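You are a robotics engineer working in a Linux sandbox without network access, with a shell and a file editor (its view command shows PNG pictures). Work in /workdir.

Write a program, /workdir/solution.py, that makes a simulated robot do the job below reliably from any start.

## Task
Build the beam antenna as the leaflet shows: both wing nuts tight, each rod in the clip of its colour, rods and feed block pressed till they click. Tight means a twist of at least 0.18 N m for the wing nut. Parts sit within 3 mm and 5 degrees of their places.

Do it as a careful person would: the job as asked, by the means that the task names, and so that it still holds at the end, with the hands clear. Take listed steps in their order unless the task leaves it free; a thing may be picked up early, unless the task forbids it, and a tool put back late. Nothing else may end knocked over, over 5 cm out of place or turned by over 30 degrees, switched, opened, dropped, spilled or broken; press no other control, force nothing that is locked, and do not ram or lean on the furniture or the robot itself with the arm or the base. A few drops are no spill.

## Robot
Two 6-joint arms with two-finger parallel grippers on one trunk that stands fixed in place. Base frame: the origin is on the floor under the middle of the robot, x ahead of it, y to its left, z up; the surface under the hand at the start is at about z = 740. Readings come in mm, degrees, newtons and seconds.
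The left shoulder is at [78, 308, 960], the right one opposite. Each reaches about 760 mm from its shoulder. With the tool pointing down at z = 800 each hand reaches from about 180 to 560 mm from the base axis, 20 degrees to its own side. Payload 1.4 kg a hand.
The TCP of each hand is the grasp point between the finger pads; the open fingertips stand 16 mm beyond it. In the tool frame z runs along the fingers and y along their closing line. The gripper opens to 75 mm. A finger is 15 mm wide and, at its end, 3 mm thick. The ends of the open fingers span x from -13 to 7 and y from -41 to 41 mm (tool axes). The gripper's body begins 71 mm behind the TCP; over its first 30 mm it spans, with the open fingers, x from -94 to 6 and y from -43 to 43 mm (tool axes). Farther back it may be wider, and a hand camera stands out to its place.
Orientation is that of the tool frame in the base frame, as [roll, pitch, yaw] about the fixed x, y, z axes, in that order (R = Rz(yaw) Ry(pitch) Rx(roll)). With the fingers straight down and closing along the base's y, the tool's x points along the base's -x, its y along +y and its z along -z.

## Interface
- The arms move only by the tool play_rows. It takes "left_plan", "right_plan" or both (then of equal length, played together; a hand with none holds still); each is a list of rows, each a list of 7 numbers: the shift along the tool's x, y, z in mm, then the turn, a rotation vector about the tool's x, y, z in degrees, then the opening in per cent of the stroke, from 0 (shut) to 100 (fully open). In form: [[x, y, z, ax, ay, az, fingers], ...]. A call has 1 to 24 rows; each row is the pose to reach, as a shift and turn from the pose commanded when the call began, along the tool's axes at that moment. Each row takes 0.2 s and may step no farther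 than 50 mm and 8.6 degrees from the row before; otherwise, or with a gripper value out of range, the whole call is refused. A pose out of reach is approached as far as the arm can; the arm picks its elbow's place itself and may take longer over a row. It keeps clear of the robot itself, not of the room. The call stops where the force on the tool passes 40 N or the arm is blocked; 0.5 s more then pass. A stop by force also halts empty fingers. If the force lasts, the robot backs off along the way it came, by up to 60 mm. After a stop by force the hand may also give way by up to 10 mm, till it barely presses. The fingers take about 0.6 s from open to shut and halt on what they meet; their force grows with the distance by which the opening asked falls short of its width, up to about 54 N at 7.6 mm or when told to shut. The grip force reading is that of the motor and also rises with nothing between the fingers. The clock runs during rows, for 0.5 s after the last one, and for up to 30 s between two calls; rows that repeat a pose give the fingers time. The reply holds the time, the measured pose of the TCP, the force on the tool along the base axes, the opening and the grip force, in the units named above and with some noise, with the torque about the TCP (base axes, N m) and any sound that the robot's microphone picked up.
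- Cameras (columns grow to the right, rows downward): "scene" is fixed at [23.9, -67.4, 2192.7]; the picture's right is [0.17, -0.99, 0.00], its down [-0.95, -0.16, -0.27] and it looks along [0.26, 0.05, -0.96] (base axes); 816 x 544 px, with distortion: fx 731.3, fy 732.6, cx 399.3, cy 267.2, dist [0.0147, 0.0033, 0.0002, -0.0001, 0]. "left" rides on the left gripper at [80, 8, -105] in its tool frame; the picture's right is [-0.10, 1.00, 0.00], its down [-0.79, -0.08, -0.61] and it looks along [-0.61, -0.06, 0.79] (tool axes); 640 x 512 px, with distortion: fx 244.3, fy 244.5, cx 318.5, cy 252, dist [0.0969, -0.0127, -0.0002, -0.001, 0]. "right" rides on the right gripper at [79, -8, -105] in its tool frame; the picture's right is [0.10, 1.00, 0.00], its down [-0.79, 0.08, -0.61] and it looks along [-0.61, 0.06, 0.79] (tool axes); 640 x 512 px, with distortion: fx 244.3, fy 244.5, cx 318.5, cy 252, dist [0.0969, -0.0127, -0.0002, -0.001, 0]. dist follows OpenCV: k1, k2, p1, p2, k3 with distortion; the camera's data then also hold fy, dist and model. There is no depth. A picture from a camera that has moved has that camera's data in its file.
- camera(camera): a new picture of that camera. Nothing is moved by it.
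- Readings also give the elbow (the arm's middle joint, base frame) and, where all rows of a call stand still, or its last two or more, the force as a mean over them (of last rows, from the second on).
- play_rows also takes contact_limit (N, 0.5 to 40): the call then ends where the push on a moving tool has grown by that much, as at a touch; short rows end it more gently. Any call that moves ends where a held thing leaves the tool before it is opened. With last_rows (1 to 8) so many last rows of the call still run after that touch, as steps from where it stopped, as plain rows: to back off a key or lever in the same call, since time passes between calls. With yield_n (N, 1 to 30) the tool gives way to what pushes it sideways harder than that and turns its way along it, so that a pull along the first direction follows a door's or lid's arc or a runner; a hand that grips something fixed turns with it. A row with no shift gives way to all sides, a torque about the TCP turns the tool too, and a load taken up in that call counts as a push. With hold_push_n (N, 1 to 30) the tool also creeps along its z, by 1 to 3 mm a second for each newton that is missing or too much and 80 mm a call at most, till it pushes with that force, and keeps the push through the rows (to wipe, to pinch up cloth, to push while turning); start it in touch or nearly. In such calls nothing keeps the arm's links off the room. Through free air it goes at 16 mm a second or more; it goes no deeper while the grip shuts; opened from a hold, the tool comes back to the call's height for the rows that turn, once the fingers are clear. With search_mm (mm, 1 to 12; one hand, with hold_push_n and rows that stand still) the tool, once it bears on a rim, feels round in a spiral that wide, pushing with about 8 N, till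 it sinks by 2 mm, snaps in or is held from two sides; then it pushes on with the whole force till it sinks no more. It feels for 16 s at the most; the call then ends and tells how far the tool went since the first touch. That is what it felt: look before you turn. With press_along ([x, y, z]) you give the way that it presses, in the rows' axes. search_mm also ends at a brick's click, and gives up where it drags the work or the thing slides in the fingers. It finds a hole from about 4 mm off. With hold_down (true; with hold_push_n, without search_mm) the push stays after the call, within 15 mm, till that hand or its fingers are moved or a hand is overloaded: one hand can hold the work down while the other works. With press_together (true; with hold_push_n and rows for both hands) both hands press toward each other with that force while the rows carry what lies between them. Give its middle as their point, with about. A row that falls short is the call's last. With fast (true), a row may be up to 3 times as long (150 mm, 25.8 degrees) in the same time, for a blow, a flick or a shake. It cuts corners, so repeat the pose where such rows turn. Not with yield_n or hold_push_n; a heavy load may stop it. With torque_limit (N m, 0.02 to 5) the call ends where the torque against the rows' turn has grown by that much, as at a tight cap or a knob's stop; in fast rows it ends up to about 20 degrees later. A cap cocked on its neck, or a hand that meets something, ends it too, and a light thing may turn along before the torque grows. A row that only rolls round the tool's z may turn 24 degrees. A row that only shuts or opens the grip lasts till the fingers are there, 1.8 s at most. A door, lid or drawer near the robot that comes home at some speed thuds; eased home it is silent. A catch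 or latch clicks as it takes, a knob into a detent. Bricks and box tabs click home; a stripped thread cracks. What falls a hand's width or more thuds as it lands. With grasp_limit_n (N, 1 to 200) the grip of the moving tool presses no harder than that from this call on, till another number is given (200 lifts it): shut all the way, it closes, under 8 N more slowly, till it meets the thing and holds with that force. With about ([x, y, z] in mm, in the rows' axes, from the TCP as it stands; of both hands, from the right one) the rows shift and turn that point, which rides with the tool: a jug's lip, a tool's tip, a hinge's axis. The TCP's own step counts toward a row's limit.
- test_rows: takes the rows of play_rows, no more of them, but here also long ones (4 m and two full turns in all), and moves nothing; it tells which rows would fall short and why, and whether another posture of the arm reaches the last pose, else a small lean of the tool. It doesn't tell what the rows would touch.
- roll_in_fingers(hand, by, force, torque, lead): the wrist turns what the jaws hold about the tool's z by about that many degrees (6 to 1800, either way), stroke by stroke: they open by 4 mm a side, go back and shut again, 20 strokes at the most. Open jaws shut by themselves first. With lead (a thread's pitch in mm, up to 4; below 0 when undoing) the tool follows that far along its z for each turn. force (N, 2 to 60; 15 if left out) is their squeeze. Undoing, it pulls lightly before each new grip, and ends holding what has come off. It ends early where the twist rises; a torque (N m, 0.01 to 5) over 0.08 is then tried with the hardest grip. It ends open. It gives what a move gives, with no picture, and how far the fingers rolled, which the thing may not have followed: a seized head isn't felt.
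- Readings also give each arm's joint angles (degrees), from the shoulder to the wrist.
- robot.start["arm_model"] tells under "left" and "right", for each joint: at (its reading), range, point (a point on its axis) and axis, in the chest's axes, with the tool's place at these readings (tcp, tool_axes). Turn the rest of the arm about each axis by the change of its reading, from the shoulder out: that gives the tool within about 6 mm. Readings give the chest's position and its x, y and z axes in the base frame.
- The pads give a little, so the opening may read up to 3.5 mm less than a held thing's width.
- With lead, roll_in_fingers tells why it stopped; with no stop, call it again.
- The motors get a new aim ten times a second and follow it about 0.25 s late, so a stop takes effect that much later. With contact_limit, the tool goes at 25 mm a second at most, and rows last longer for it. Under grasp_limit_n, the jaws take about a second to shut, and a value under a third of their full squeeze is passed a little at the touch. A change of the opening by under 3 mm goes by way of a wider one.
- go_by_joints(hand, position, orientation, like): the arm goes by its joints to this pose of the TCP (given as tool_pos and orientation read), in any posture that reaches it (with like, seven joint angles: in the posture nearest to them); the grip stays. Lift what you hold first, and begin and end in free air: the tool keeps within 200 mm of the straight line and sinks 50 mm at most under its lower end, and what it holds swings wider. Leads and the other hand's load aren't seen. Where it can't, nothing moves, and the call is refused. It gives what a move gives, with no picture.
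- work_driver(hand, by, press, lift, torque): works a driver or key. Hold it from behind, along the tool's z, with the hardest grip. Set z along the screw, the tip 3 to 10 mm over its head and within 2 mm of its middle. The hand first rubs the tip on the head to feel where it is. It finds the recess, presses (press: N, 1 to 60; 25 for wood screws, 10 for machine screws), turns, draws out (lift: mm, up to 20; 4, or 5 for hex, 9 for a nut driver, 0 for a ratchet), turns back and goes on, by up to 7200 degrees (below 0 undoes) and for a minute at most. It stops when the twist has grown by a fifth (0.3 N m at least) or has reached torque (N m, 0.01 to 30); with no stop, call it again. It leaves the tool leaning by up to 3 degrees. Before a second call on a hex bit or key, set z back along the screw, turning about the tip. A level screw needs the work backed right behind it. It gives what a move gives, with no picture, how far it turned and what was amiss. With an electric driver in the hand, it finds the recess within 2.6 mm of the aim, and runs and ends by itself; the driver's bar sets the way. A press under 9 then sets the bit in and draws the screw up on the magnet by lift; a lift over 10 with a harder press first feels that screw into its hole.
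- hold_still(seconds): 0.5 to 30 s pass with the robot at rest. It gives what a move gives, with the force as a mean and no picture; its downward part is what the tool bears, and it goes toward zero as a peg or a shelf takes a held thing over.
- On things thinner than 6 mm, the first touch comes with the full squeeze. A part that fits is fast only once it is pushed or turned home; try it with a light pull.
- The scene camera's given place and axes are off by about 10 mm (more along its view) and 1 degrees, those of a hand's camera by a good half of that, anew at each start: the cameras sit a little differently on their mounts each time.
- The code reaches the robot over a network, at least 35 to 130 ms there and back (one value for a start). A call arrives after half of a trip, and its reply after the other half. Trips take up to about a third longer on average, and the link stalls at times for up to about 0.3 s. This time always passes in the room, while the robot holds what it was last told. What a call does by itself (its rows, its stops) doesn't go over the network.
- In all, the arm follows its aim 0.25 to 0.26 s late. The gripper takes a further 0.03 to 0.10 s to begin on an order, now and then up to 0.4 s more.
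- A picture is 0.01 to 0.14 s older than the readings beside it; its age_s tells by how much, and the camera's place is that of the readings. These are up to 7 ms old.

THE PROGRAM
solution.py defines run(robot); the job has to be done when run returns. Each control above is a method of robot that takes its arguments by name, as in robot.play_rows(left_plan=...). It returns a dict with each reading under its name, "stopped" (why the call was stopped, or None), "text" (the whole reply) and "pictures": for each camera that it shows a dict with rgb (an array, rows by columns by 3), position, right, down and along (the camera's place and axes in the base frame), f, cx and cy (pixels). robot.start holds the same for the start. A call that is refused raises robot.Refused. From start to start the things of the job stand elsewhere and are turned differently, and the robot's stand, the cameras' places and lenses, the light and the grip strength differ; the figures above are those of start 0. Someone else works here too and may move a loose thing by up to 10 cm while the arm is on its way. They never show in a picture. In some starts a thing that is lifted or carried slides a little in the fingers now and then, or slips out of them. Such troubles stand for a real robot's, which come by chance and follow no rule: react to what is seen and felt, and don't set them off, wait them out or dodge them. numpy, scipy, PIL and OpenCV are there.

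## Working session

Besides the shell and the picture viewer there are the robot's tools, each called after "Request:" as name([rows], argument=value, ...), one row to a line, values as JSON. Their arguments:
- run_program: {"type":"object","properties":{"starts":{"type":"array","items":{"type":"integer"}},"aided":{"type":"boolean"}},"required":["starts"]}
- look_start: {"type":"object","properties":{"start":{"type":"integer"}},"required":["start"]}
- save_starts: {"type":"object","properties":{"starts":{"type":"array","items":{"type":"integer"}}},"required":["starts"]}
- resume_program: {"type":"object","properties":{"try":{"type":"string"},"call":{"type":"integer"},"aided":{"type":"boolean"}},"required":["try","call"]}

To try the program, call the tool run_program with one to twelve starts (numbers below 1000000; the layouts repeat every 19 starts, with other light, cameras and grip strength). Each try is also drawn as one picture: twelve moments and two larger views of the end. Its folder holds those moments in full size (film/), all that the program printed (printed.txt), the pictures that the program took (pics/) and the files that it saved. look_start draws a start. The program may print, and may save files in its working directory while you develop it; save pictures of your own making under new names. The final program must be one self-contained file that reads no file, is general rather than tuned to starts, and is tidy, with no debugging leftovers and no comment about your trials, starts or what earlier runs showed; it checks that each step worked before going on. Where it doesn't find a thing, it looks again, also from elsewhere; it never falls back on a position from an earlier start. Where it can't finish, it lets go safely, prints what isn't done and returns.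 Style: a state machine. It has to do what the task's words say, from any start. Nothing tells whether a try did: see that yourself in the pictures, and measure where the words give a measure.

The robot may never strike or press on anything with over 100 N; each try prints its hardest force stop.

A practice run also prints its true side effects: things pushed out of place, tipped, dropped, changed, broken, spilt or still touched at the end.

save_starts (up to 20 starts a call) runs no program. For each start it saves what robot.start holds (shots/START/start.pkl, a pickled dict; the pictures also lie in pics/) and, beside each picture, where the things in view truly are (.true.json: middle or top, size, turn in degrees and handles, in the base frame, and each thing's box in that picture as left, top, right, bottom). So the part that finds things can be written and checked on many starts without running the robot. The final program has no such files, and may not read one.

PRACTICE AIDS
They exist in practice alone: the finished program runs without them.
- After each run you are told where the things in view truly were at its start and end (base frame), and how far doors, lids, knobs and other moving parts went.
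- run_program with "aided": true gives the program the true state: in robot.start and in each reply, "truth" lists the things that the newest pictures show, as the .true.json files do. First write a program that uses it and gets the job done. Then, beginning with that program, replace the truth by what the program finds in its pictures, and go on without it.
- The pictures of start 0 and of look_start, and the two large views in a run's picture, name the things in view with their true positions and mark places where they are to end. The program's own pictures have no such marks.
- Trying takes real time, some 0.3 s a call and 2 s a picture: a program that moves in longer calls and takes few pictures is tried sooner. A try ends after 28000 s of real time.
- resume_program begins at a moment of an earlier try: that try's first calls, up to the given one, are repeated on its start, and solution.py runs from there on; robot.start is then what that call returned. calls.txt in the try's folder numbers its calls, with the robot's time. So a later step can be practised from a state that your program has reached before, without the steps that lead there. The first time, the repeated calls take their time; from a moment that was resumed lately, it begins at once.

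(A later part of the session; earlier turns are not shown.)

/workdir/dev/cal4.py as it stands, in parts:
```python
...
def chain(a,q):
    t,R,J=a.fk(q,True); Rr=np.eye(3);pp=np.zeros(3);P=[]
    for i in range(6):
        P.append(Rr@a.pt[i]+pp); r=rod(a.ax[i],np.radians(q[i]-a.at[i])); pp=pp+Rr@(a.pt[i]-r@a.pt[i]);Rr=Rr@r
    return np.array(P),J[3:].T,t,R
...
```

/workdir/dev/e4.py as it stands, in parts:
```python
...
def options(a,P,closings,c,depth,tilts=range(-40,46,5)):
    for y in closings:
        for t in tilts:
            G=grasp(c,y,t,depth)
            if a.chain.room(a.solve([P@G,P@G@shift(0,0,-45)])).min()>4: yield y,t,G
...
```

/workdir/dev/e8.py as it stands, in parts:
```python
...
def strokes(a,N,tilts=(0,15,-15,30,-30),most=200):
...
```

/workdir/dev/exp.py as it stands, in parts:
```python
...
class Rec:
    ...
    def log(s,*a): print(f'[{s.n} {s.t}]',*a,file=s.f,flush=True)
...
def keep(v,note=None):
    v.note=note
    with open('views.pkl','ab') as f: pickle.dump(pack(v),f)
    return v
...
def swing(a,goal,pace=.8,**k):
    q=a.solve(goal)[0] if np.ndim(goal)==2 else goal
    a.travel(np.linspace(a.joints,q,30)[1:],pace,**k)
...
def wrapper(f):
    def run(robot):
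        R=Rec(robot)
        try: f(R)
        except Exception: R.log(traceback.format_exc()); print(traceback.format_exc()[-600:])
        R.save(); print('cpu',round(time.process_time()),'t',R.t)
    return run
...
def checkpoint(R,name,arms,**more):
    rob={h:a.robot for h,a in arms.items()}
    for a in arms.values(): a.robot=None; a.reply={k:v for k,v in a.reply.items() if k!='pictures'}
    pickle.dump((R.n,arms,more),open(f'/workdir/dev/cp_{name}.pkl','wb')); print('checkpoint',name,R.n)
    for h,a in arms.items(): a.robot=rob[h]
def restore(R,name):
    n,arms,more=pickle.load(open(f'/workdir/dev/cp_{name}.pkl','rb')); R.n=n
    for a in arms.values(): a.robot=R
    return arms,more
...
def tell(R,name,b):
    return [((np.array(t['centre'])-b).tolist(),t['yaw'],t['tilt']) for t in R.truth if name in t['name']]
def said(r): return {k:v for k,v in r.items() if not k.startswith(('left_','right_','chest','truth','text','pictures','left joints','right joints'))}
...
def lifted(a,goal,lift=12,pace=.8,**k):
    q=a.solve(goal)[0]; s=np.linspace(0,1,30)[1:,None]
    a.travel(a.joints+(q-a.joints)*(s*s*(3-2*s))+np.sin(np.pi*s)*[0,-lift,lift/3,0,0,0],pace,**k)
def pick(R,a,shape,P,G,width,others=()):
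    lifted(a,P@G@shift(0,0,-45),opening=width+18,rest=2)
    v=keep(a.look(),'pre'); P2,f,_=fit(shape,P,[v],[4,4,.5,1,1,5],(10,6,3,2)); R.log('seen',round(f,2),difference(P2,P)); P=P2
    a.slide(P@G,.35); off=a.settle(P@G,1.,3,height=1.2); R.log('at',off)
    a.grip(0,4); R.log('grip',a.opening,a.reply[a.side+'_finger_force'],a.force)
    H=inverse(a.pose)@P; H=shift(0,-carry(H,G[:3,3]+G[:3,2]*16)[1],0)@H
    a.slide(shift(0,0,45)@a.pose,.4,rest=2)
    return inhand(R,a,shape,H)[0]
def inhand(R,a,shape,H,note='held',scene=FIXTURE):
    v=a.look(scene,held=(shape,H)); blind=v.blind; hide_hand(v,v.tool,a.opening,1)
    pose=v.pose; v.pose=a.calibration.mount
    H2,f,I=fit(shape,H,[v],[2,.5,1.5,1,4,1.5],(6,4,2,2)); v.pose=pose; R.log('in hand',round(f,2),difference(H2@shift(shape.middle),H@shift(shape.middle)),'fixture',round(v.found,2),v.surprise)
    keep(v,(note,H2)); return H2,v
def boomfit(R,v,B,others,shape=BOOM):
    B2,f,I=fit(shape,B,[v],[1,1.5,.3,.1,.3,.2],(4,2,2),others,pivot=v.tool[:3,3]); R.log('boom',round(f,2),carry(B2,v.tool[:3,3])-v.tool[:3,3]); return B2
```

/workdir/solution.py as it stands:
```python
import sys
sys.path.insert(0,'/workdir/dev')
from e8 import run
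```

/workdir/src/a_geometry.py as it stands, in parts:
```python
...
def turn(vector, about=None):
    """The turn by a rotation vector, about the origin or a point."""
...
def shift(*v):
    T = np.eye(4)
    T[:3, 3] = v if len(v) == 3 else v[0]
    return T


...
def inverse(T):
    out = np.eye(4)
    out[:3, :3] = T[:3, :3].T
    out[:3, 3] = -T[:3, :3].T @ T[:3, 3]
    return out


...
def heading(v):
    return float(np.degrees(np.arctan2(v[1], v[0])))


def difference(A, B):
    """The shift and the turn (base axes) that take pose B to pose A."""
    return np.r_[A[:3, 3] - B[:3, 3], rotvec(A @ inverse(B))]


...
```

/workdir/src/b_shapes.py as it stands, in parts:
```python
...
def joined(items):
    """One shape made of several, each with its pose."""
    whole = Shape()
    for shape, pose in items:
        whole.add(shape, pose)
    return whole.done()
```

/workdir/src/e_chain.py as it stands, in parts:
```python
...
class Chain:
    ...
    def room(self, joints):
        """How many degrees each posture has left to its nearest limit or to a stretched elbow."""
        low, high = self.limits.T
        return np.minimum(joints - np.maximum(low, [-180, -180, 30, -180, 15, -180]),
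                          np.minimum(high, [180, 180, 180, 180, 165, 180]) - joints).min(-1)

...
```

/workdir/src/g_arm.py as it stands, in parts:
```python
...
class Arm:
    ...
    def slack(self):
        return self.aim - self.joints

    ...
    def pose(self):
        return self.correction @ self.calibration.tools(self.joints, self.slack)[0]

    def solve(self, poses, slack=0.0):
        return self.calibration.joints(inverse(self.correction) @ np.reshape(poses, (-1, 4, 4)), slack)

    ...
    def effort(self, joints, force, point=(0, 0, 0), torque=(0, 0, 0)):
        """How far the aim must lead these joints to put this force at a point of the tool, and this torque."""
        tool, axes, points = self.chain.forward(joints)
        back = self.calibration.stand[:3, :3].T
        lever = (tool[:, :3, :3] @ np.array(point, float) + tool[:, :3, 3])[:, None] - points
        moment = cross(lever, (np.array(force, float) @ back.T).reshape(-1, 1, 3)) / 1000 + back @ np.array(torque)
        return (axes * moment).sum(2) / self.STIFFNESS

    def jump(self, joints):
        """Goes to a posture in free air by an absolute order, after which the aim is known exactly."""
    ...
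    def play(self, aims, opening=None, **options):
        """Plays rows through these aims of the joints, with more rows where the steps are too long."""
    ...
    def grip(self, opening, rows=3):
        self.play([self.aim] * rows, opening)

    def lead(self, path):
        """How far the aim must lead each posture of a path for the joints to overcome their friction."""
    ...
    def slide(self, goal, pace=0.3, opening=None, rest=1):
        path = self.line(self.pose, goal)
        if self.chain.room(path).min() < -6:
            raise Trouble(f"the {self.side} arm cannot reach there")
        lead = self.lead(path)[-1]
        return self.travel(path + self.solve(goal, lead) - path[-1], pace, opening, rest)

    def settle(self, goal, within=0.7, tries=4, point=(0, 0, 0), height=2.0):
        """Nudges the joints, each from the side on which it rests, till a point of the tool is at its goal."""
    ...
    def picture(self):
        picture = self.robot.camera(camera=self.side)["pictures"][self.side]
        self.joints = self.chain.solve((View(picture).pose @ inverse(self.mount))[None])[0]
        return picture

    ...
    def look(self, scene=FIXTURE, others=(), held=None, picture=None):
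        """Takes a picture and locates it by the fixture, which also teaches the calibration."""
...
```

Request:
resume_program(try="015_start0", call=105, aided=true)

```text
start 0: the program ran to its end; ended at 366 s after 108 calls; force stops 0; side effects: antenna bracket is still touched; antenna nut0 is still touched; picture: runs/017_start0/film.png
truly, at the start (base frame, mm): mast bracket middle [349.0, -61.0, 758.0], turned 78.0 degrees; black antenna rod middle [350.0, 131.0, 768.0], turned 112.0 degrees; white antenna rod middle [565.0, -177.0, 768.0], turned 167.0 degrees; brown antenna rod middle [536.0, 197.0, 764.0], turned 5.0 degrees; red antenna rod middle [492.0, -386.0, 764.0], turned -18.0 degrees; orange antenna rod middle [305.0, 249.0, 764.0], turned 140.0 degrees; yellow antenna rod middle [593.0, -388.0, 764.0], turned 168.0 degrees; green antenna rod middle [547.0, 352.0, 764.0], turned -104.0 degrees; blue antenna rod middle [382.0, -430.0, 764.0], turned -177.0 degrees; purple feed block middle [369.0, -215.0, 767.0], turned 140.0 degrees; wing nut middle [532.0, 28.0, 762.0], turned 104.0 degrees; wing nut middle [389.0, -168.0, 762.0], turned 59.0 degrees; teal t-shirt middle [379.0, 585.0, 778.0], its own corners (two of the hem, then the upper outer ends) [[388.0, 707.0, 746.0], [369.0, 559.0, 745.0], [436.0, 579.0, 745.0], [403.0, 623.0, 750.0]], the middle of its top edge [405.0, 628.0, 770.0], 18% lying open; laundry basket middle [375.0, 590.0, 780.0], turned -90.0 degrees; antenna boom middle [460.0, -30.0, 782.0], turned -90.0 degrees; beam antenna work board middle [435.0, -30.0, 759.0], turned -90.0 degrees
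truly, at the end (base frame, mm): mast bracket middle [458.0, 161.0, 792.0], turned 90.0 degrees; black antenna rod middle [351.0, 131.0, 768.0], turned 112.0 degrees; white antenna rod middle [565.0, -177.0, 768.0], turned 167.0 degrees; brown antenna rod middle [536.0, 197.0, 764.0], turned 5.0 degrees; red antenna rod middle [492.0, -386.0, 764.0], turned -18.0 degrees; orange antenna rod middle [305.0, 249.0, 764.0], turned 140.0 degrees; yellow antenna rod middle [593.0, -388.0, 764.0], turned 168.0 degrees; green antenna rod middle [547.0, 352.0, 764.0], turned -104.0 degrees; blue antenna rod middle [382.0, -430.0, 764.0], turned -177.0 degrees; purple feed block middle [369.0, -215.0, 767.0], turned 140.0 degrees; wing nut middle [459.0, 190.0, 801.0], turned -104.0 degrees; wing nut middle [389.0, -168.0, 762.0], turned 59.0 degrees; antenna boom middle [459.0, -28.0, 782.0], turned -90.0 degrees; beam antenna work board middle [435.0, -30.0, 759.0], turned -90.0 degrees; clothes brush middle [755.0, 280.0, 757.0], turned -170.0 degrees; beam antenna leaflet middle [750.0, 3.0, 873.0], turned -89.0 degrees
checkpoint tight 213
cpu 2 t 365.8
```

```bash
cd /workdir; cat runs/017_start0/log.txt | cut -c1-250 | tail -72
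```

```text
[109 178.8] nut 0.82 [ -0.44 215.06 796.96] -2.3 200 0 44
[110 180.3] at [-1.97  0.95 -0.47 -0.08  0.16  0.19]
[113 188.3] stroke 0 30.8 30.8 [ 2.15  1.27 -0.74 -0.2  -0.21  0.93] [1.8 0.1 0. ] [-0.13 -0.03  0.03] [ 0.4  -1.06  0.67 -0.06 -0.16 -0.84] {'stopped': None, 't': 188.3}
[114 188.3] ([1.0, 217.0, 806.0], 159.0, 1) [([0.0, -1.0, 782.0], -90.0, 1)]
[119 197.3] nut 0.86 [ -0.44 215.34 796.37] 158.6 200 0 44
[120 198.8] at [-1.39  0.15 -0.57  0.24  0.4  -0.03]
[123 206.8] stroke 1 30.8 30.8 [ 2.07  2.36 -1.18 -0.   -0.04  1.07] [ 1.  -0.1  1. ] [-0.2  -0.07  0.02] [ 0.08 -1.23  0.79 -0.18 -0.27 -0.92] {'stopped': None, 't': 206.8}
[124 206.8] ([1.0, 218.0, 805.0], -41.0, 1) [([0.0, 0.0, 782.0], -90.0, 1)]
[129 215.8] nut 0.82 [ -0.08 217.39 795.4 ] -40.4 180 0 44
[130 217.3] at [-0.47 -0.14 -1.37  0.24  0.25 -0.14]
[133 224.8] stroke 2 30.8 30.8 [ 1.71  0.82 -1.51 -0.05  0.14  0.75] [ 1.8 -0.8 -0.8] [-0.1  -0.03  0.05] [-0.01 -1.37  0.99 -0.37 -0.17 -0.77] {'stopped': None, 't': 224.8}
[134 224.8] ([1.0, 219.0, 805.0], 140.0, 1) [([0.0, 1.0, 782.0], -90.0, 1)]
[139 233.8] nut 0.81 [ -0.18 218.21 795.33] 140.3 180 0 44
[140 235.3] at [-0.72  2.57 -1.6   0.15  0.29  0.29]
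[143 242.8] stroke 3 30.8 30.8 [ 1.51  1.36 -2.15 -0.03  0.1   1.03] [ 1.   0.4 -0.4] [-0.21 -0.03  0.06] [ 0.01 -1.37  0.82 -0.18 -0.2  -1.01] {'stopped': None, 't': 242.8}
[144 242.8] ([1.0, 220.0, 804.0], -39.0, 1) [([0.0, 2.0, 782.0], -90.0, 1)]
[149 252.0] nut 0.79 [ -0.23 219.85 794.37] -39.4 185 0 44
[150 253.4] at [ 0.65  0.46 -1.07  0.05  0.33  0.07]
[153 261.1] stroke 4 30.8 30.8 [ 2.19  1.7  -2.08 -0.28 -0.28  0.66] [-0.8  0.8  1.4] [-0.26 -0.04 -0.01] [ 0.08 -1.06  0.3   0.31 -0.12 -0.52] {'stopped': None, 't': 261.1}
[154 261.1] ([1.0, 220.0, 804.0], 136.0, 0) [([0.0, 2.0, 782.0], -90.0, 0)]
[159 270.1] nut 0.83 [ -0.17 219.81 794.28] 135.9 175 0 44
[160 271.5] at [-0.11 -2.64 -1.52  0.04  0.14  0.04]
[163 278.9] stroke 5 31.0 31.0 [ 2.26  3.29 -2.42 -0.05 -0.19  1.01] [ 2.9 -0.4 -2.3] [ 0.   -0.01  0.09] [ 0.15 -1.2   0.42  0.17 -0.3  -0.73] {'stopped': None, 't': 278.9}
[164 278.9] ([-1.0, 220.0, 803.0], -39.0, 1) [([-1.0, 2.0, 782.0], -90.0, 1)]
[169 287.8] nut 0.82 [ -0.68 220.07 793.34] -38.5 180 0 44
[170 289.3] at [ 1.33  0.58 -0.83  0.16  0.18 -0.04]
[173 297.0] stroke 6 30.8 30.8 [ 0.67  0.66 -2.25 -0.31  0.14  0.48] [-0.7  1.   0.8] [-0.27 -0.03  0.03] [ 0.01 -1.14  0.47 -0.05  0.03 -0.48] {'stopped': None, 't': 297.0}
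[174 297.0] ([0.0, 220.0, 803.0], 141.0, 1) [([-1.0, 2.0, 782.0], -90.0, 1)]
[179 305.9] nut 0.79 [ -0.21 216.79 793.38] 141.4 180 0 44
[180 307.4] at [-0.34  0.25  0.03  0.3   0.25 -0.06]
[183 314.9] stroke 7 30.8 30.8 [-0.55 -1.01 -1.72  0.01  0.11 -0.02] [ 0.  -2.4 -0.5] [0.16 0.03 0.05] [-0.23 -1.01  0.34 -0.12 -0.23 -0.4 ] {'stopped': None, 't': 314.9}
[184 314.9] ([-1.0, 220.0, 802.0], -39.0, 0) [([-1.0, 2.0, 782.0], -90.0, 0)]
[189 323.9] nut 0.79 [ -0.39 216.16 792.39] -38.6 185 0 44
[190 325.4] at [-0.06  1.86 -1.89  0.24  0.15  0.45]
[193 333.1] stroke 8 30.8 30.8 [-0.9  -2.01 -2.27 -0.66  0.29  0.4 ] [ 1.7 -1.1 -1.7] [ 0.11 -0.06  0.03] [-0.15 -1.01  0.33 -0.04  0.39 -0.69] {'stopped': None, 't': 333.1}
[194 333.1] ([-1.0, 220.0, 802.0], 136.0, 0) [([-1.0, 2.0, 782.0], -90.0, 0)]
[199 342.1] nut 0.79 [ -0.29 216.62 792.48] 136.2 180 0 44
[200 343.6] at [-0.6  -0.34 -1.72  0.24  0.43 -0.3 ]
[203 351.2] stroke 9 30.8 30.8 [ 0.72  0.99 -2.26 -0.06 -0.11  0.63] [1.6 0.  0.2] [-0.04  0.05  0.05] [-0.05 -1.07  0.28  0.15 -0.28 -0.74] {'stopped': None, 't': 351.2}
[204 351.2] ([-1.0, 220.0, 801.0], -43.0, 0) [([-1.0, 2.0, 782.0], -90.0, 0)]
[209 360.1] nut 0.75 [ -0.06 216.87 791.47] -43.1 180 0 44
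[210 361.6] at [ 0.61  3.38 -2.43  0.02  0.08  0.31]
[212 365.8] the left arm stopped: stopped in row 10 (left hand): the torque grew by the amount asked; the commanded pose is now the measured one
[212 365.8] stroke 10 30.8 30.8 [  1.2   -1.45  -2.28  -0.19  -0.49 118.9 ] [-0.4  1.1  1.7] [-0.19  0.05 -0.07] [0. 0. 0. 0. 0. 0.] {'stopped': 'stopped in row 10 (left hand): the torque grew by the amount asked; the commanded pose is now the measur
[213 365.8] ([-1.0, 220.0, 801.0], -104.0, 1) [([-1.0, 2.0, 782.0], -90.0, 1)]
```

```bash
cd /workdir; cat > dev/e9.py <<'EOF'
from exp import *
from e8 import strokes
def main(R):
    arms,m=restore(R,'tight'); b,B,N,G=[m[k] for k in 'b B N G'.split()]; a=arms['left']; S=SHAPES['nut']
    ASM=joined([(BOOM,np.eye(4)),(SHAPES['bracket'],shift(0,189,BOOM_TOP)@turn(90*Z))]); B=shift(-1,2,0)
    scene=joined([(BOARD,np.eye(4)),(ASM,B)]); N[1,3]=220
    a.grip(38,2); a.slide(shift(0,0,18)@a.pose,.5); a.jump(a.joints); tight=False
    for k in range(5):
        run,G,wide,t=strokes(a,N); G=shift(0,0,3.5)@G
        a.slide(shift(0,0,18)@a.pose,.5,opening=wide,rest=0); swing(a,shift(0,0,18)@N@G,.95,rest=1)
        v=keep(a.look(scene,[(S,N)])); N2,f,_=fit(S,N,[v],[1,1,.3,.3,.3,8],(5,3,2)); R.log('nut',round(f,2),N2[:3,3],round(heading(N2[:3,0]),1),run,t,wide)
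        N=shift(N2[:3,3])@turn(heading(N2[:3,0])*Z)
        a.slide(N@G,.3,rest=0); R.log('at',a.settle(N@G,1,2,height=1.2))
        a.grip(0,3); w=0
        while w<run-15:
            step=2 if tight else 12
            path=a.solve([N@turn(-(w+step*s)*Z)@G for s in (.5,1)]); w+=step
            a.play(path+a.lead(path)); lag=difference(a.pose,N@turn(-w*Z)@G)
            R.log('stroke',k,w,a.opening,lag,a.torque[2],a.slack[5].round(2),said(a.reply) if len(said(a.reply))>2 else '')
            if lag[5]>1.6 and not tight: tight=True; checkpoint(R,'seat',arms,b=b,B=B,N=N@turn(-w*Z),G=G)
            if tight: v=a.picture(); R.log('      ',tell(R,'nut',b)[0],tell(R,'boom',b))
            if lag[5]>14: return
        v=keep(a.look(scene,[(S,N)])); t=tell(R,'nut',b)[0]; R.log(t,tell(R,'boom',b))
        N=shift(0,0,t[0][2]-9.7-N[2,3])@N@turn((t[1]-heading(N[:3,0]))*Z)
        a.grip(wide,1)
run=wrapper(main)
EOF
sed -i 's/e8/e9/' solution.py
```

```text
(no output)
```

Request:
resume_program(try="017_start0", call=213, aided=true)

```text
start 0: the program ran to its end; ended at 542 s after 297 calls; force stops 0; side effects: antenna nut0 is still touched; picture: runs/018_start0/film.png
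truly, at the start (base frame, mm): mast bracket middle [349.0, -61.0, 758.0], turned 78.0 degrees; black antenna rod middle [350.0, 131.0, 768.0], turned 112.0 degrees; white antenna rod middle [565.0, -177.0, 768.0], turned 167.0 degrees; brown antenna rod middle [536.0, 197.0, 764.0], turned 5.0 degrees; red antenna rod middle [492.0, -386.0, 764.0], turned -18.0 degrees; orange antenna rod middle [305.0, 249.0, 764.0], turned 140.0 degrees; yellow antenna rod middle [593.0, -388.0, 764.0], turned 168.0 degrees; green antenna rod middle [547.0, 352.0, 764.0], turned -104.0 degrees; blue antenna rod middle [382.0, -430.0, 764.0], turned -177.0 degrees; purple feed block middle [369.0, -215.0, 767.0], turned 140.0 degrees; wing nut middle [532.0, 28.0, 762.0], turned 104.0 degrees; wing nut middle [389.0, -168.0, 762.0], turned 59.0 degrees; teal t-shirt middle [379.0, 585.0, 778.0], its own corners (two of the hem, then the upper outer ends) [[388.0, 707.0, 746.0], [369.0, 559.0, 745.0], [436.0, 579.0, 745.0], [403.0, 623.0, 750.0]], the middle of its top edge [405.0, 628.0, 770.0], 18% lying open; laundry basket middle [375.0, 590.0, 780.0], turned -90.0 degrees; antenna boom middle [460.0, -30.0, 782.0], turned -90.0 degrees; beam antenna work board middle [435.0, -30.0, 759.0], turned -90.0 degrees
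truly, at the end (base frame, mm): mast bracket middle [460.0, 169.0, 803.0], turned 90.0 degrees; black antenna rod middle [352.0, 131.0, 767.0], turned 113.0 degrees; white antenna rod middle [565.0, -177.0, 768.0], turned 167.0 degrees; brown antenna rod middle [536.0, 197.0, 764.0], turned 5.0 degrees; red antenna rod middle [492.0, -386.0, 764.0], turned -18.0 degrees; orange antenna rod middle [305.0, 249.0, 764.0], turned 140.0 degrees; yellow antenna rod middle [593.0, -388.0, 764.0], turned 168.0 degrees; green antenna rod middle [548.0, 352.0, 764.0], turned -104.0 degrees; blue antenna rod middle [382.0, -430.0, 764.0], turned -177.0 degrees; purple feed block middle [369.0, -215.0, 767.0], turned 140.0 degrees; wing nut middle [460.0, 198.0, 813.0], turned 138.0 degrees; wing nut middle [389.0, -168.0, 762.0], turned 59.0 degrees; antenna boom middle [460.0, -20.0, 788.0], turned -90.0 degrees; beam antenna work board middle [435.0, -30.0, 759.0], turned -90.0 degrees; clothes brush middle [755.0, 280.0, 757.0], turned -170.0 degrees; beam antenna leaflet middle [750.0, 3.0, 873.0], turned -89.0 degrees
checkpoint seat 229
cpu 4 t 541.8
```

```bash
cd /workdir; cat runs/018_start0/log.txt | cut -c1-150 | tail -82
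```

```text
[429 501.0] stroke 1 78 11.4 [-6.21  5.19 -1.1   1.5   1.74  7.96] 1.09 -7.33 
[430 501.0]        ([1.0, 228.0, 813.0], -161.0, 2) [([0.0, 10.0, 788.0], -90.0, 2)]
[431 502.0] stroke 1 80 11.4 [-6.14  5.53 -1.    1.46  1.65  8.26] 1.1 -7.54 
[432 502.0]        ([1.0, 228.0, 813.0], -162.0, 2) [([0.0, 10.0, 788.0], -90.0, 2)]
[433 503.0] stroke 1 82 11.6 [-6.04  5.88 -0.98  1.5   1.63  8.26] 1.16 -7.52 
[434 503.0]        ([1.0, 228.0, 813.0], -164.0, 2) [([0.0, 10.0, 788.0], -90.0, 2)]
[435 504.0] stroke 1 84 11.6 [-6.07  6.04 -0.99  1.55  1.52  8.56] 1.14 -7.79 
[436 504.0]        ([1.0, 228.0, 813.0], -166.0, 2) [([0.0, 10.0, 788.0], -90.0, 2)]
[437 505.0] stroke 1 86 11.6 [-5.88  6.19 -0.78  1.5   1.52  8.66] 1.23 -7.84 
[438 505.0]        ([1.0, 228.0, 813.0], -168.0, 2) [([0.0, 10.0, 788.0], -90.0, 2)]
[439 506.1] stroke 1 88 11.6 [-5.88  6.44 -0.87  1.56  1.49  8.96] 1.23 -8.1 
[440 506.1]        ([1.0, 228.0, 813.0], -169.0, 2) [([0.0, 10.0, 788.0], -90.0, 2)]
[441 507.1] stroke 1 90 11.6 [-5.81  6.69 -0.59  1.47  1.4   9.06] 1.26 -8.14 
[442 507.1]        ([1.0, 228.0, 813.0], -171.0, 2) [([0.0, 10.0, 788.0], -90.0, 2)]
[443 508.1] stroke 1 92 11.8 [-5.98  6.85 -0.95  1.55  1.46  9.17] 1.37 -8.24 
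[444 508.1]        ([1.0, 228.0, 813.0], -173.0, 2) [([0.0, 10.0, 788.0], -90.0, 2)]
[445 509.1] stroke 1 94 11.8 [-5.91  6.84 -0.69  1.63  1.21  9.37] 1.27 -8.49 
[446 509.1]        ([1.0, 228.0, 813.0], -174.0, 2) [([0.0, 10.0, 788.0], -90.0, 2)]
[447 510.1] stroke 1 96 11.8 [-6.17  7.12 -0.85  1.68  0.95  9.47] 1.31 -8.61 
[448 510.1]        ([1.0, 228.0, 813.0], -176.0, 2) [([0.0, 10.0, 788.0], -90.0, 2)]
[449 511.1] stroke 1 98 12.0 [-6.25  7.36 -0.92  1.66  1.04  9.77] 1.35 -8.84 
[450 511.1]        ([1.0, 228.0, 813.0], -178.0, 2) [([0.0, 10.0, 788.0], -90.0, 2)]
[451 512.2] stroke 1 100 12.2 [-6.06  7.6  -0.63  1.6   1.04  9.97] 1.36 -8.96 
[452 512.2]        ([1.0, 228.0, 813.0], -179.0, 2) [([0.0, 10.0, 788.0], -90.0, 2)]
[453 513.2] stroke 1 102 12.2 [-6.14  7.85 -0.81  1.58  1.13  9.97] 1.41 -8.92 
[454 513.2]        ([1.0, 228.0, 813.0], 179.0, 2) [([0.0, 10.0, 788.0], -90.0, 2)]
[455 514.2] stroke 1 104 12.3 [-6.16  7.84 -0.75  1.64  0.95  9.98] 1.44 -8.98 
[456 514.2]        ([1.0, 228.0, 813.0], 178.0, 2) [([0.0, 10.0, 788.0], -90.0, 2)]
[457 515.2] stroke 1 106 12.7 [-5.87  8.03 -0.78  1.63  0.91  9.38] 1.34 -8.42 
[458 515.2]        ([1.0, 228.0, 813.0], 177.0, 2) [([0.0, 10.0, 788.0], -90.0, 2)]
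[459 516.2] stroke 1 108 12.9 [-5.77  7.88 -0.69  1.58  0.91  9.98] 1.38 -8.97 
[460 516.2]        ([1.0, 228.0, 813.0], 176.0, 2) [([0.0, 10.0, 788.0], -90.0, 2)]
[461 517.3] stroke 1 110 13.1 [-5.68  8.13 -0.81  1.61  0.85 10.48] 1.5 -9.42 
[462 517.3]        ([1.0, 228.0, 813.0], 175.0, 2) [([0.0, 10.0, 788.0], -90.0, 2)]
[463 518.3] stroke 1 112 13.1 [-5.7   8.22 -0.76  1.63  0.66 10.38] 1.48 -9.36 
[464 518.3]        ([1.0, 228.0, 813.0], 173.0, 2) [([0.0, 10.0, 788.0], -90.0, 2)]
[465 519.4] stroke 1 114 13.1 [-6.34  8.61 -1.03  1.72  0.39 10.49] 1.48 -9.52 
[466 519.4]        ([0.0, 228.0, 813.0], 172.0, 2) [([0.0, 10.0, 788.0], -90.0, 2)]
[467 520.4] stroke 1 116 13.7 [-5.83  8.6  -0.75  1.75  0.41  9.89] 1.38 -8.98 
[468 520.4]        ([0.0, 228.0, 813.0], 170.0, 2) [([0.0, 10.0, 788.0], -90.0, 2)]
[469 521.4] stroke 1 118 13.9 [-5.44  8.52 -0.78  1.55  0.41 10.59] 1.51 -9.55 
[470 521.4]        ([1.0, 228.0, 813.0], 170.0, 2) [([0.0, 10.0, 788.0], -90.0, 2)]
[471 522.5] stroke 1 120 13.9 [-5.24  8.57 -0.91  1.48  0.41 11.  ] 1.5 -9.89 
[472 522.5]        ([1.0, 228.0, 813.0], 169.0, 2) [([0.0, 10.0, 788.0], -90.0, 2)]
[473 523.5] stroke 1 122 14.1 [-5.03  8.72 -0.82  1.47  0.49 11.1 ] 1.56 -9.96 
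[474 523.5]        ([1.0, 228.0, 813.0], 167.0, 2) [([0.0, 10.0, 788.0], -90.0, 2)]
[475 524.5] stroke 1 124 14.1 [-4.96  8.77 -0.68  1.16  0.46 11.21] 1.58 -9.96 
[476 524.5]        ([1.0, 228.0, 813.0], 165.0, 2) [([0.0, 10.0, 788.0], -90.0, 2)]
[477 525.5] stroke 1 126 14.2 [-5.11  8.86 -0.68  1.12  0.13 11.42] 1.61 -10.2 
[478 525.5]        ([0.0, 228.0, 813.0], 164.0, 2) [([0.0, 10.0, 788.0], -90.0, 2)]
[479 526.5] stroke 1 128 14.2 [-4.91  8.99 -0.6   0.97  0.24 11.62] 1.6 -10.31 
[480 526.5]        ([1.0, 228.0, 813.0], 162.0, 2) [([0.0, 10.0, 788.0], -90.0, 2)]
[481 527.6] stroke 1 130 14.4 [-4.59  9.13 -0.91  0.9   0.41 11.72] 1.76 -10.34 
[482 527.6]        ([1.0, 228.0, 813.0], 161.0, 2) [([0.0, 10.0, 788.0], -90.0, 2)]
[483 528.6] stroke 1 132 14.4 [-4.63  9.2  -0.51  0.75  0.18 11.83] 1.69 -10.44 
[484 528.6]        ([1.0, 228.0, 813.0], 159.0, 2) [([0.0, 10.0, 788.0], -90.0, 2)]
[485 529.6] stroke 1 134 14.4 [-4.52  9.54 -0.63  0.75  0.26 12.03] 1.64 -10.58 
[486 529.6]        ([1.0, 228.0, 813.0], 157.0, 2) [([0.0, 10.0, 788.0], -90.0, 2)]
[487 530.6] stroke 1 136 14.6 [-4.26  9.69 -0.62  0.54  0.13 12.24] 1.69 -10.72 
[488 530.6]        ([1.0, 228.0, 813.0], 156.0, 2) [([0.0, 10.0, 788.0], -90.0, 2)]
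[489 531.6] stroke 1 138 14.6 [-4.22  9.73 -0.54  0.34 -0.1  12.35] 1.71 -10.81 
[490 531.6]        ([0.0, 228.0, 813.0], 154.0, 2) [([0.0, 10.0, 788.0], -90.0, 2)]
[491 532.6] stroke 1 140 14.6 [-4.18  9.8  -0.65  0.35  0.01 12.66] 1.78 -11.09 
[492 532.6]        ([0.0, 228.0, 813.0], 153.0, 2) [([0.0, 10.0, 788.0], -90.0, 2)]
[493 533.7] stroke 1 142 14.8 [-3.85  9.81 -0.66  0.23 -0.2  12.86] 1.8 -11.28 
[494 533.7]        ([0.0, 228.0, 813.0], 151.0, 2) [([0.0, 10.0, 788.0], -90.0, 2)]
[495 534.7] stroke 1 144 14.8 [-3.9  10.08 -0.7   0.26 -0.18 13.06] 1.8 -11.48 
[496 534.7]        ([0.0, 228.0, 813.0], 149.0, 2) [([0.0, 10.0, 788.0], -90.0, 2)]
[497 535.7] stroke 1 146 14.8 [-3.37 10.17 -0.52  0.39 -0.13 13.06] 1.82 -11.5 
[498 535.7]        ([0.0, 228.0, 813.0], 148.0, 2) [([0.0, 10.0, 788.0], -90.0, 2)]
[499 536.7] stroke 1 148 15.0 [-3.86 10.32 -0.57  0.29 -0.08 13.17] 1.86 -11.59 
[500 536.7]        ([0.0, 228.0, 813.0], 146.0, 2) [([0.0, 10.0, 788.0], -90.0, 2)]
[501 537.8] stroke 1 150 15.0 [-3.04 10.07 -0.55  0.17 -0.51 13.47] 1.85 -11.94 
[502 537.8]        ([0.0, 228.0, 813.0], 144.0, 3) [([0.0, 10.0, 788.0], -90.0, 3)]
[503 538.8] stroke 1 152 15.2 [-3.01 10.41 -0.26  0.17 -0.35 13.38] 1.88 -11.81 
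[504 538.8]        ([0.0, 228.0, 813.0], 142.0, 3) [([0.0, 10.0, 788.0], -90.0, 3)]
[505 539.8] stroke 1 154 15.2 [-2.98 10.47 -0.39  0.05 -0.17 13.58] 1.92 -11.96 
[506 539.8]        ([0.0, 228.0, 813.0], 141.0, 2) [([0.0, 10.0, 788.0], -90.0, 2)]
[507 540.8] stroke 1 156 15.4 [-3.07 10.55 -0.61 -0.05 -0.34 13.59] 1.99 -11.99 
[508 540.8]        ([0.0, 228.0, 813.0], 139.0, 3) [([0.0, 10.0, 788.0], -90.0, 3)]
[509 541.8] stroke 1 158 15.4 [-3.16 10.37 -0.12 -0.01 -0.23 14.09] 1.96 -12.51 
[510 541.8]        ([0.0, 228.0, 813.0], 138.0, 3) [([0.0, 10.0, 788.0], -90.0, 3)]
```

```bash
cd /workdir; grep -v '^\[[0-9]* [0-9.]*\]    ' runs/018_start0/log.txt | cut -c1-130 | awk 'NR<16 || NR%5==0' | head -36; grep '^\[[0-9]* [0-9.]*\]    ' runs/018_start0/log.txt | awk 'NR%7==1' | head -14; grep -ci crack runs/018_start0/log.txt
```

```text
[219 374.8] nut 0.34 [ -0.78 220.47 791.33] -108.2 200 0 24
[222 378.6] at [ 0.43 -0.8  -9.16  0.15 -0.22  0.21]
[224 380.7] stroke 0 12 30.8 [-0.07  1.09  9.94 -0.05  0.24  0.61] 0.04 -0.66 
[225 381.7] stroke 0 24 30.8 [ 0.11  0.98  9.95 -0.13  0.06  0.39] 0.04 -0.44 
[226 382.7] stroke 0 36 30.8 [ 0.3   0.95 10.1  -0.09 -0.05  0.68] 0.08 -0.72 
[227 383.6] stroke 0 48 30.8 [ 0.12  0.49  9.79 -0.25 -0.11  0.88] 0.08 -0.91 
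[228 384.6] stroke 0 60 30.8 [ 0.37  0.29  9.96 -0.05  0.07  1.29] 0.12 -1.36 
[229 385.5] stroke 0 72 30.8 [ 0.28  0.14  9.86 -0.05 -0.16  2.  ] 0.25 -2.04 
[231 386.6] stroke 0 74 30.8 [ 0.47  0.18  9.88 -0.16 -0.1   2.11] 0.2 -2.07 
[233 387.6] stroke 0 76 30.8 [ 0.77 -0.06 10.01 -0.18 -0.05  2.11] 0.27 -2.08 
[235 388.6] stroke 0 78 30.8 [ 0.75  0.09 10.01 -0.18 -0.1   2.52] 0.3 -2.43 
[237 389.6] stroke 0 80 30.8 [ 0.84 -0.04  9.91 -0.22 -0.15  2.42] 0.34 -2.35 
[239 390.6] stroke 0 82 30.8 [ 0.92  0.03  9.8  -0.14 -0.22  2.72] 0.29 -2.65 
[241 391.7] stroke 0 84 30.8 [ 0.81 -0.1   9.9  -0.18 -0.27  2.63] 0.37 -2.57 
[243 392.7] stroke 0 86 30.8 [ 0.91 -0.14  9.91 -0.19 -0.24  2.93] 0.32 -2.84 
[253 397.9] stroke 0 96 30.8 [ 0.86 -0.28  9.76 -0.26 -0.4   2.66] 0.32 -2.61 
[263 402.9] stroke 0 106 30.8 [ 0.79 -0.49 10.91 -0.47 -0.74  1.91] 0.26 -1.93 
[273 408.1] stroke 0 116 30.8 [ 0.69 -0.52 10.99 -0.42 -0.89  5.03] 0.64 -4.84 
[283 413.1] stroke 0 126 30.8 [ 1.92 -0.58 10.8  -0.74 -1.33  5.78] 0.77 -5.48 
[293 418.2] stroke 0 136 30.6 [ 2.73 -1.7  10.39 -0.96 -1.53  5.83] 0.79 -5.63 
[303 423.5] stroke 0 146 30.2 [ 2.95 -1.37 10.42 -0.89 -1.28  4.15] 0.56 -4.05 
[313 429.1] stroke 0 156 19.4 [ 0.97 -5.31  8.56 -0.73 -0.61  1.32] 0.16 -1.97 
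[323 434.3] stroke 0 166 16.5 [ 2.02 -6.97  9.57 -0.37 -0.78 -0.73] -0.15 -0.33 
[333 439.4] stroke 0 176 1.7 [ 0.24 -6.81  9.27 -0.44 -0.49  0.16] 0.17 -1.21 
[343 444.5] stroke 0 186 1.9 [-1.43 -5.79  9.41 -0.54 -0.31  0.84] 0.19 -1.8 
[355 462.7] stroke 1 4 11.2 [-0.85  0.86 -0.91  0.15  0.47  2.31] 0.29 -2.44 
[365 467.8] stroke 1 14 11.2 [-1.75  0.5  -0.99 -0.05  0.81  3.05] 0.44 -3.07 
[375 472.9] stroke 1 24 11.2 [-2.93  1.12 -1.07  0.16  1.31  2.65] 0.34 -2.63 
[385 478.0] stroke 1 34 11.2 [-3.94  1.78 -0.74  0.08  1.59  4.46] 0.56 -4.16 
[395 483.0] stroke 1 44 11.2 [-4.79  2.44 -0.86  0.41  1.61  5.25] 0.65 -4.91 
[405 488.2] stroke 1 54 11.2 [-5.33  3.29 -0.92  0.74  2.11  5.76] 0.86 -5.31 
[415 493.7] stroke 1 64 11.2 [-5.79  4.01 -0.97  0.98  1.95  6.96] 0.94 -6.38 
[425 498.9] stroke 1 74 11.4 [-5.9   4.88 -1.05  1.38  1.76  7.65] 1.06 -7.05 
[435 504.0] stroke 1 84 11.6 [-6.07  6.04 -0.99  1.55  1.52  8.56] 1.14 -7.79 
[445 509.1] stroke 1 94 11.8 [-5.91  6.84 -0.69  1.63  1.21  9.37] 1.27 -8.49 
[455 514.2] stroke 1 104 12.3 [-6.16  7.84 -0.75  1.64  0.95  9.98] 1.44 -8.98 
[230 385.5]        ([-3.0, 222.0, 813.0], -90.0, 1) [([-1.0, 4.0, 793.0], -90.0, 1)]
[244 392.7]        ([-3.0, 222.0, 813.0], -103.0, 1) [([-1.0, 4.0, 793.0], -90.0, 1)]
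[258 399.9]        ([-3.0, 222.0, 813.0], -118.0, 1) [([-1.0, 4.0, 794.0], -90.0, 1)]
[272 407.0]        ([-2.0, 222.0, 813.0], -130.0, 1) [([-1.0, 4.0, 793.0], -90.0, 1)]
[286 414.1]        ([0.0, 222.0, 813.0], -139.0, 1) [([-1.0, 4.0, 790.0], -90.0, 1)]
[300 421.4]        ([0.0, 222.0, 812.0], -144.0, 2) [([0.0, 5.0, 787.0], -90.0, 2)]
[314 429.1]        ([2.0, 222.0, 813.0], -142.0, 2) [([1.0, 5.0, 787.0], -90.0, 2)]
[328 436.3]        ([9.0, 223.0, 814.0], -134.0, 13) [([3.0, 5.0, 789.0], -90.0, 13)]
[342 443.5]        ([1.0, 227.0, 813.0], -109.0, 2) [([0.0, 9.0, 787.0], -90.0, 2)]
[364 466.8]        ([2.0, 228.0, 813.0], -114.0, 2) [([0.0, 10.0, 787.0], -90.0, 2)]
[378 473.9]        ([1.0, 228.0, 813.0], -117.0, 2) [([0.0, 10.0, 787.0], -90.0, 2)]
[392 481.0]        ([1.0, 228.0, 813.0], -127.0, 2) [([0.0, 10.0, 787.0], -90.0, 2)]
[406 488.2]        ([1.0, 228.0, 813.0], -140.0, 2) [([0.0, 10.0, 787.0], -90.0, 2)]
[420 495.8]        ([1.0, 228.0, 813.0], -152.0, 2) [([0.0, 10.0, 787.0], -90.0, 2)]
0
```

```bash
cd /workdir; ls runs/018_start0/film; python - <<'EOF'
import cv2,glob,numpy as np
f=sorted(glob.glob('runs/018_start0/pics/*_left.png')); print(len(f))
ims=[cv2.resize(cv2.imread(f[i])[190:420,200:430],None,fx=1.5,fy=1.5) for i in (1,20,50,80,90,-1)]
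cv2.imwrite('v/s.png',np.vstack([np.hstack(ims[:3]),np.hstack(ims[3:])]))
EOF
```

```text
00_170s.png
01_188s.png
02_209s.png
03_237s.png
04_269s.png
05_304s.png
06_322s.png
07_360s.png
08_400s.png
09_444s.png
10_494s.png
11_542s.png
141
```

View /workdir/v/s.png

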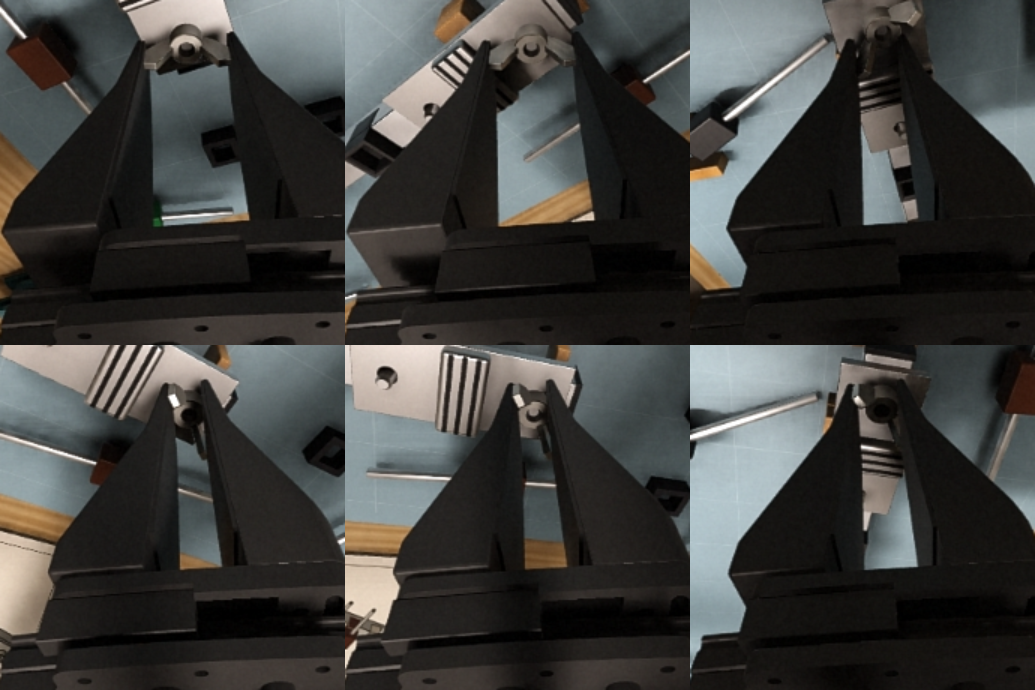

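```bash
cd /workdir
cat > dev/e10.py <<'EOF'
from exp import *
from e4 import options
def press(R,a,T,H,forces,rows=3):
    q=a.solve(T)
    for F in forces:
        aim=q[0]+a.effort(q,-F*Z,H[:3,3])[0]+a.lead(a.solve(shift(0,0,-3)@T))[0]*.5
        a.play([a.aim+(aim-a.aim)*(i+1)/rows for i in range(rows)]); R.log('press',F,difference(a.pose@H,T@H),a.force,a.opening,said(a.reply))
def main(R):
    arms,m=restore(R,'bracket'); P,b=m['P'],m['b']; a=arms['left']
    items=[(BOOM,np.eye(4)),(SHAPES['bracket'],shift(0,189,BOOM_TOP)@turn(90*Z))]; B=np.eye(4)
    for name in ('brown','orange','green'):
        ASM=joined(items); scene=joined([(BOARD,np.eye(4)),(ASM,B)])
        S=SHAPES[name]; rod=P[name]@turn(90*Z); best=None
        for y,t,G in options(a,rod,(X,-X),[0,0,16],6):
            for w in (90,-90):
                goal=shift(0,CLIPS[name],BOOM_TOP)@turn(w*Z); r=a.chain.room(a.solve([goal@G,shift(0,0,40)@goal@G])).min()
                if r>3 and (best is None or abs(t)<best[0]): best=abs(t),t,G,goal
        if best is None: R.log('none',name); continue
        _,t,G,goal=best; R.log(name,t)
        H=pick(R,a,S,rod,G,20); a.slide(shift(0,0,40)@a.pose,.6,rest=0)
        lifted(a,shift(0,0,45)@goal@inverse(H),rest=2)
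        T=shift(0,0,14)@B@goal@inverse(H); a.slide(T,.25,rest=2)
        H,v=inhand(R,a,S,H,scene=scene); B=boomfit(R,v,B,[(S,v.tool@H)],ASM)
        T=shift(0,0,12)@B@goal@inverse(H); R.log('settle',a.settle(T,.6,5,H[:3,3]))
        H,v=inhand(R,a,S,H,scene=scene); R.log('off',difference(a.pose@H,B@goal))
        if name=='brown': checkpoint(R,'rod',arms,P=P,b=b,H=H,B=B,goal=goal)
        T=B@goal@inverse(H); a.slide(shift(0,0,4)@T,.1); R.log('down',difference(a.pose@H,B@goal),a.force,said(a.reply))
        press(R,a,T,H,(3,6,10,15,20,25,30)); H,v=inhand(R,a,S,H,scene=scene); R.log(tell(R,name,b))
        press(R,a,T,H,(10,0)); a.grip(34); a.slide(a.pose@shift(0,0,-50),.4,rest=2); v=keep(a.look(scene),'after'); R.log(tell(R,name,b),tell(R,'boom',b))
        items.append((S,goal))
run=wrapper(main)
EOF
sed -i 's/e9/e10/' solution.py; grep -A8 '"brown antenna' shots/0/pics/*scene.true.json | tr -d ' \n' | cut -c1-400
```

```text
{"time_s":0.0,"things":[{"name":"mastbracket","centre":[349.0,-61.0,758.0],"size":[84.0,36.0,12.0],"yaw":78.0,"tilt":0,"foot_top_z":[752.0,764.0],"box":[402,297,447,328]},{"name":"blackantennarod","centre":[350.0,131.0,768.0],"size":[20.0,176.0,24.0],"yaw":112.0,"tilt":12,"foot_top_z":[738.0,797.0],"box":[320,257,339,336]},{"name":"whiteantennarod","centre":[565.0,-177.0,768.0],"size":[20.0,164.0,
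```

Request:
resume_program(try="012_start0", call=49, aided=true)

```text
start 0: the program ran to its end; ended at 111 s after 27 calls; force stops 0; side effects: antenna brown is still touched; picture: runs/019_start0/film.png
truly, at the start (base frame, mm): mast bracket middle [349.0, -61.0, 758.0], turned 78.0 degrees; black antenna rod middle [350.0, 131.0, 768.0], turned 112.0 degrees; white antenna rod middle [565.0, -177.0, 768.0], turned 167.0 degrees; brown antenna rod middle [536.0, 197.0, 764.0], turned 5.0 degrees; red antenna rod middle [492.0, -386.0, 764.0], turned -18.0 degrees; orange antenna rod middle [305.0, 249.0, 764.0], turned 140.0 degrees; yellow antenna rod middle [593.0, -388.0, 764.0], turned 168.0 degrees; green antenna rod middle [547.0, 352.0, 764.0], turned -104.0 degrees; blue antenna rod middle [382.0, -430.0, 764.0], turned -177.0 degrees; purple feed block middle [369.0, -215.0, 767.0], turned 140.0 degrees; wing nut middle [532.0, 28.0, 762.0], turned 104.0 degrees; wing nut middle [389.0, -168.0, 762.0], turned 59.0 degrees; teal t-shirt middle [379.0, 585.0, 778.0], its own corners (two of the hem, then the upper outer ends) [[388.0, 707.0, 746.0], [369.0, 559.0, 745.0], [436.0, 579.0, 745.0], [403.0, 623.0, 750.0]], the middle of its top edge [405.0, 628.0, 770.0], 18% lying open; laundry basket middle [375.0, 590.0, 780.0], turned -90.0 degrees; antenna boom middle [460.0, -30.0, 782.0], turned -90.0 degrees; beam antenna work board middle [435.0, -30.0, 759.0], turned -90.0 degrees
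truly, at the end (base frame, mm): mast bracket middle [459.0, 159.0, 792.0], turned 90.0 degrees; black antenna rod middle [350.0, 131.0, 768.0], turned 112.0 degrees; white antenna rod middle [565.0, -177.0, 768.0], turned 167.0 degrees; brown antenna rod middle [460.0, -8.0, 805.0], turned -1.0 degrees; red antenna rod middle [492.0, -386.0, 764.0], turned -18.0 degrees; yellow antenna rod middle [593.0, -388.0, 764.0], turned 168.0 degrees; green antenna rod middle [547.0, 352.0, 764.0], turned -104.0 degrees; blue antenna rod middle [382.0, -430.0, 764.0], turned -177.0 degrees; purple feed block middle [369.0, -215.0, 767.0], turned 140.0 degrees; wing nut middle [532.0, 28.0, 762.0], turned 104.0 degrees; wing nut middle [389.0, -168.0, 762.0], turned 59.0 degrees; antenna boom middle [460.0, -30.0, 782.0], turned -90.0 degrees; beam antenna work board middle [435.0, -30.0, 759.0], turned -90.0 degrees; beam antenna leaflet middle [750.0, 3.0, 873.0], turned -89.0 degrees; clothes brush middle [755.0, 280.0, 757.0], turned -170.0 degrees
checkpoint rod 68
H,scene=scene); R.log(tell(R,name,b))
    ~~~~~^^^^^^^^^^^^^^^^^^^^^^^^^^^^^^
  File "/workdir/dev/e10.py", line 7, in press
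    a.play([a.aim+(aim-a.aim)*(i+1)/rows for i in range(rows)]); R.log('press',F,difference(a.pose@H,T@H),a.force,a.opening,said(a.reply))
    ~~~~~~^^^^^^^^^^^^^^^^^^^^^^^^^^^^^^^^^^^^^^^^^^^^^^^^^^^^^
  File "/workdir/src/g_arm.py", line 93, in play
    raise Trouble(f"the {self.side} arm stopped: {self.reply['stopped'] or 'out of reach'}")
load.Trouble: the left arm stopped: stopped in row 3 (left hand): the arm was blocked; the commanded pose is now the measured one

cpu 1 t 110.8
```

```bash
cd /workdir; cat runs/019_start0/log.txt | cut -c1-200 | tail -82
```

```text
[49 0] brown 10
[51 78.0] seen 0.23 [-0.27  3.5  -0.07  0.21  0.1   4.16]
[55 83.5] at [ 1.42  0.59 -6.07  0.28 -0.22 -0.02]
[56 85.1] grip 27.2 53.8 [-2.6 -0.1  5.4]
[58 87.0] in hand 0.2 [-0.75 -1.78 -2.99 -1.14  1.17  0.36] fixture 0.68 [-0.79  0.02 -0.09 -0.01 -0.1  -0.04]
[62 94.1] in hand 0.18 [-1.03 -0.67 -0.72 -0.58  2.62 -1.81] fixture 0.73 [ 0.81  0.84  0.15 -0.08 -0.12  0.05]
[62 94.1] boom 0.74 [-0.44 -0.24  0.17]
[67 100.3] settle [ 0.04 -0.53 -2.81 -0.52 -0.79  0.08]
[68 100.3] in hand 0.19 [ 0.14 -0.25 -0.34 -0.45  0.73  0.51] fixture 0.75 [ 0.28 -0.09  0.61 -0.19 -0.04 -0.1 ]
[68 100.3] off [-0.73 -0.93 15.55  1.    1.51 -0.63]
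[69 102.2] down [-0.44 -0.9  15.71 -0.14  0.04 -0.09] [ 0.4 -0.7  4. ] {'stopped': None, 't': 102.2}
[70 103.4] press 3 [-0.15 -2.11 13.76 -0.67 -0.11 -0.13] [ 0.7 -2.5  4.3] 26.8 {'stopped': None, 't': 103.4}
[71 104.5] press 6 [-0.26 -2.27 12.42 -0.74 -0.18 -0.23] [ 0.3 -1.1 10.1] 26.8 {'stopped': None, 't': 104.5}
[72 105.7] press 10 [-2.52 -4.68 11.27 -0.74 -0.18 -0.47] [ 0.3 -0.8 15.4] 26.8 {'stopped': None, 't': 105.7}
[73 106.9] press 15 [-3.4  -2.17  9.46 -0.75  0.12 -0.32] [-0.2 -0.1 18. ] 26.8 {'stopped': None, 't': 106.9}
[74 108.2] press 20 [-5.5  -1.2   6.61 -0.28  0.8  -0.37] [ 0.3 -0.6 22.9] 26.8 {'stopped': None, 't': 108.2}
[75 109.4] press 25 [-8.22 -1.92  2.67 -0.08  1.28 -0.48] [ 1.3 -0.5 27. ] 26.8 {'stopped': None, 't': 109.4}
[76 110.8] Traceback (most recent call last):
  File "/workdir/dev/exp.py", line 50, in run
    try: f(R)
         ~^^^
  File "/workdir/dev/e10.py", line 28, in main
    press(R,a,T,H,(3,6,10,15,20,25,30)); H,v=inhand(R,a,S,H,scene=scene); R.log(tell(R,name,b))
    ~~~~~^^^^^^^^^^^^^^^^^^^^^^^^^^^^^^
  File "/workdir/dev/e10.py", line 7, in press
    a.play([a.aim+(aim-a.aim)*(i+1)/rows for i in range(rows)]); R.log('press',F,difference(a.pose@H,T@H),a.force,a.opening,said(a.reply))
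    ~~~~~~^^^^^^^^^^^^^^^^^^^^^^^^^^^^^^^^^^^^^^^^^^^^^^^^^^^^^
  File "/workdir/src/g_arm.py", line 93, in play
    raise Trouble(f"the {self.side} arm stopped: {self.reply['stopped'] or 'out of reach'}")
load.Trouble: the left arm stopped: stopped in row 3 (left hand): the arm was blocked; the commanded pose is now the measured one
```

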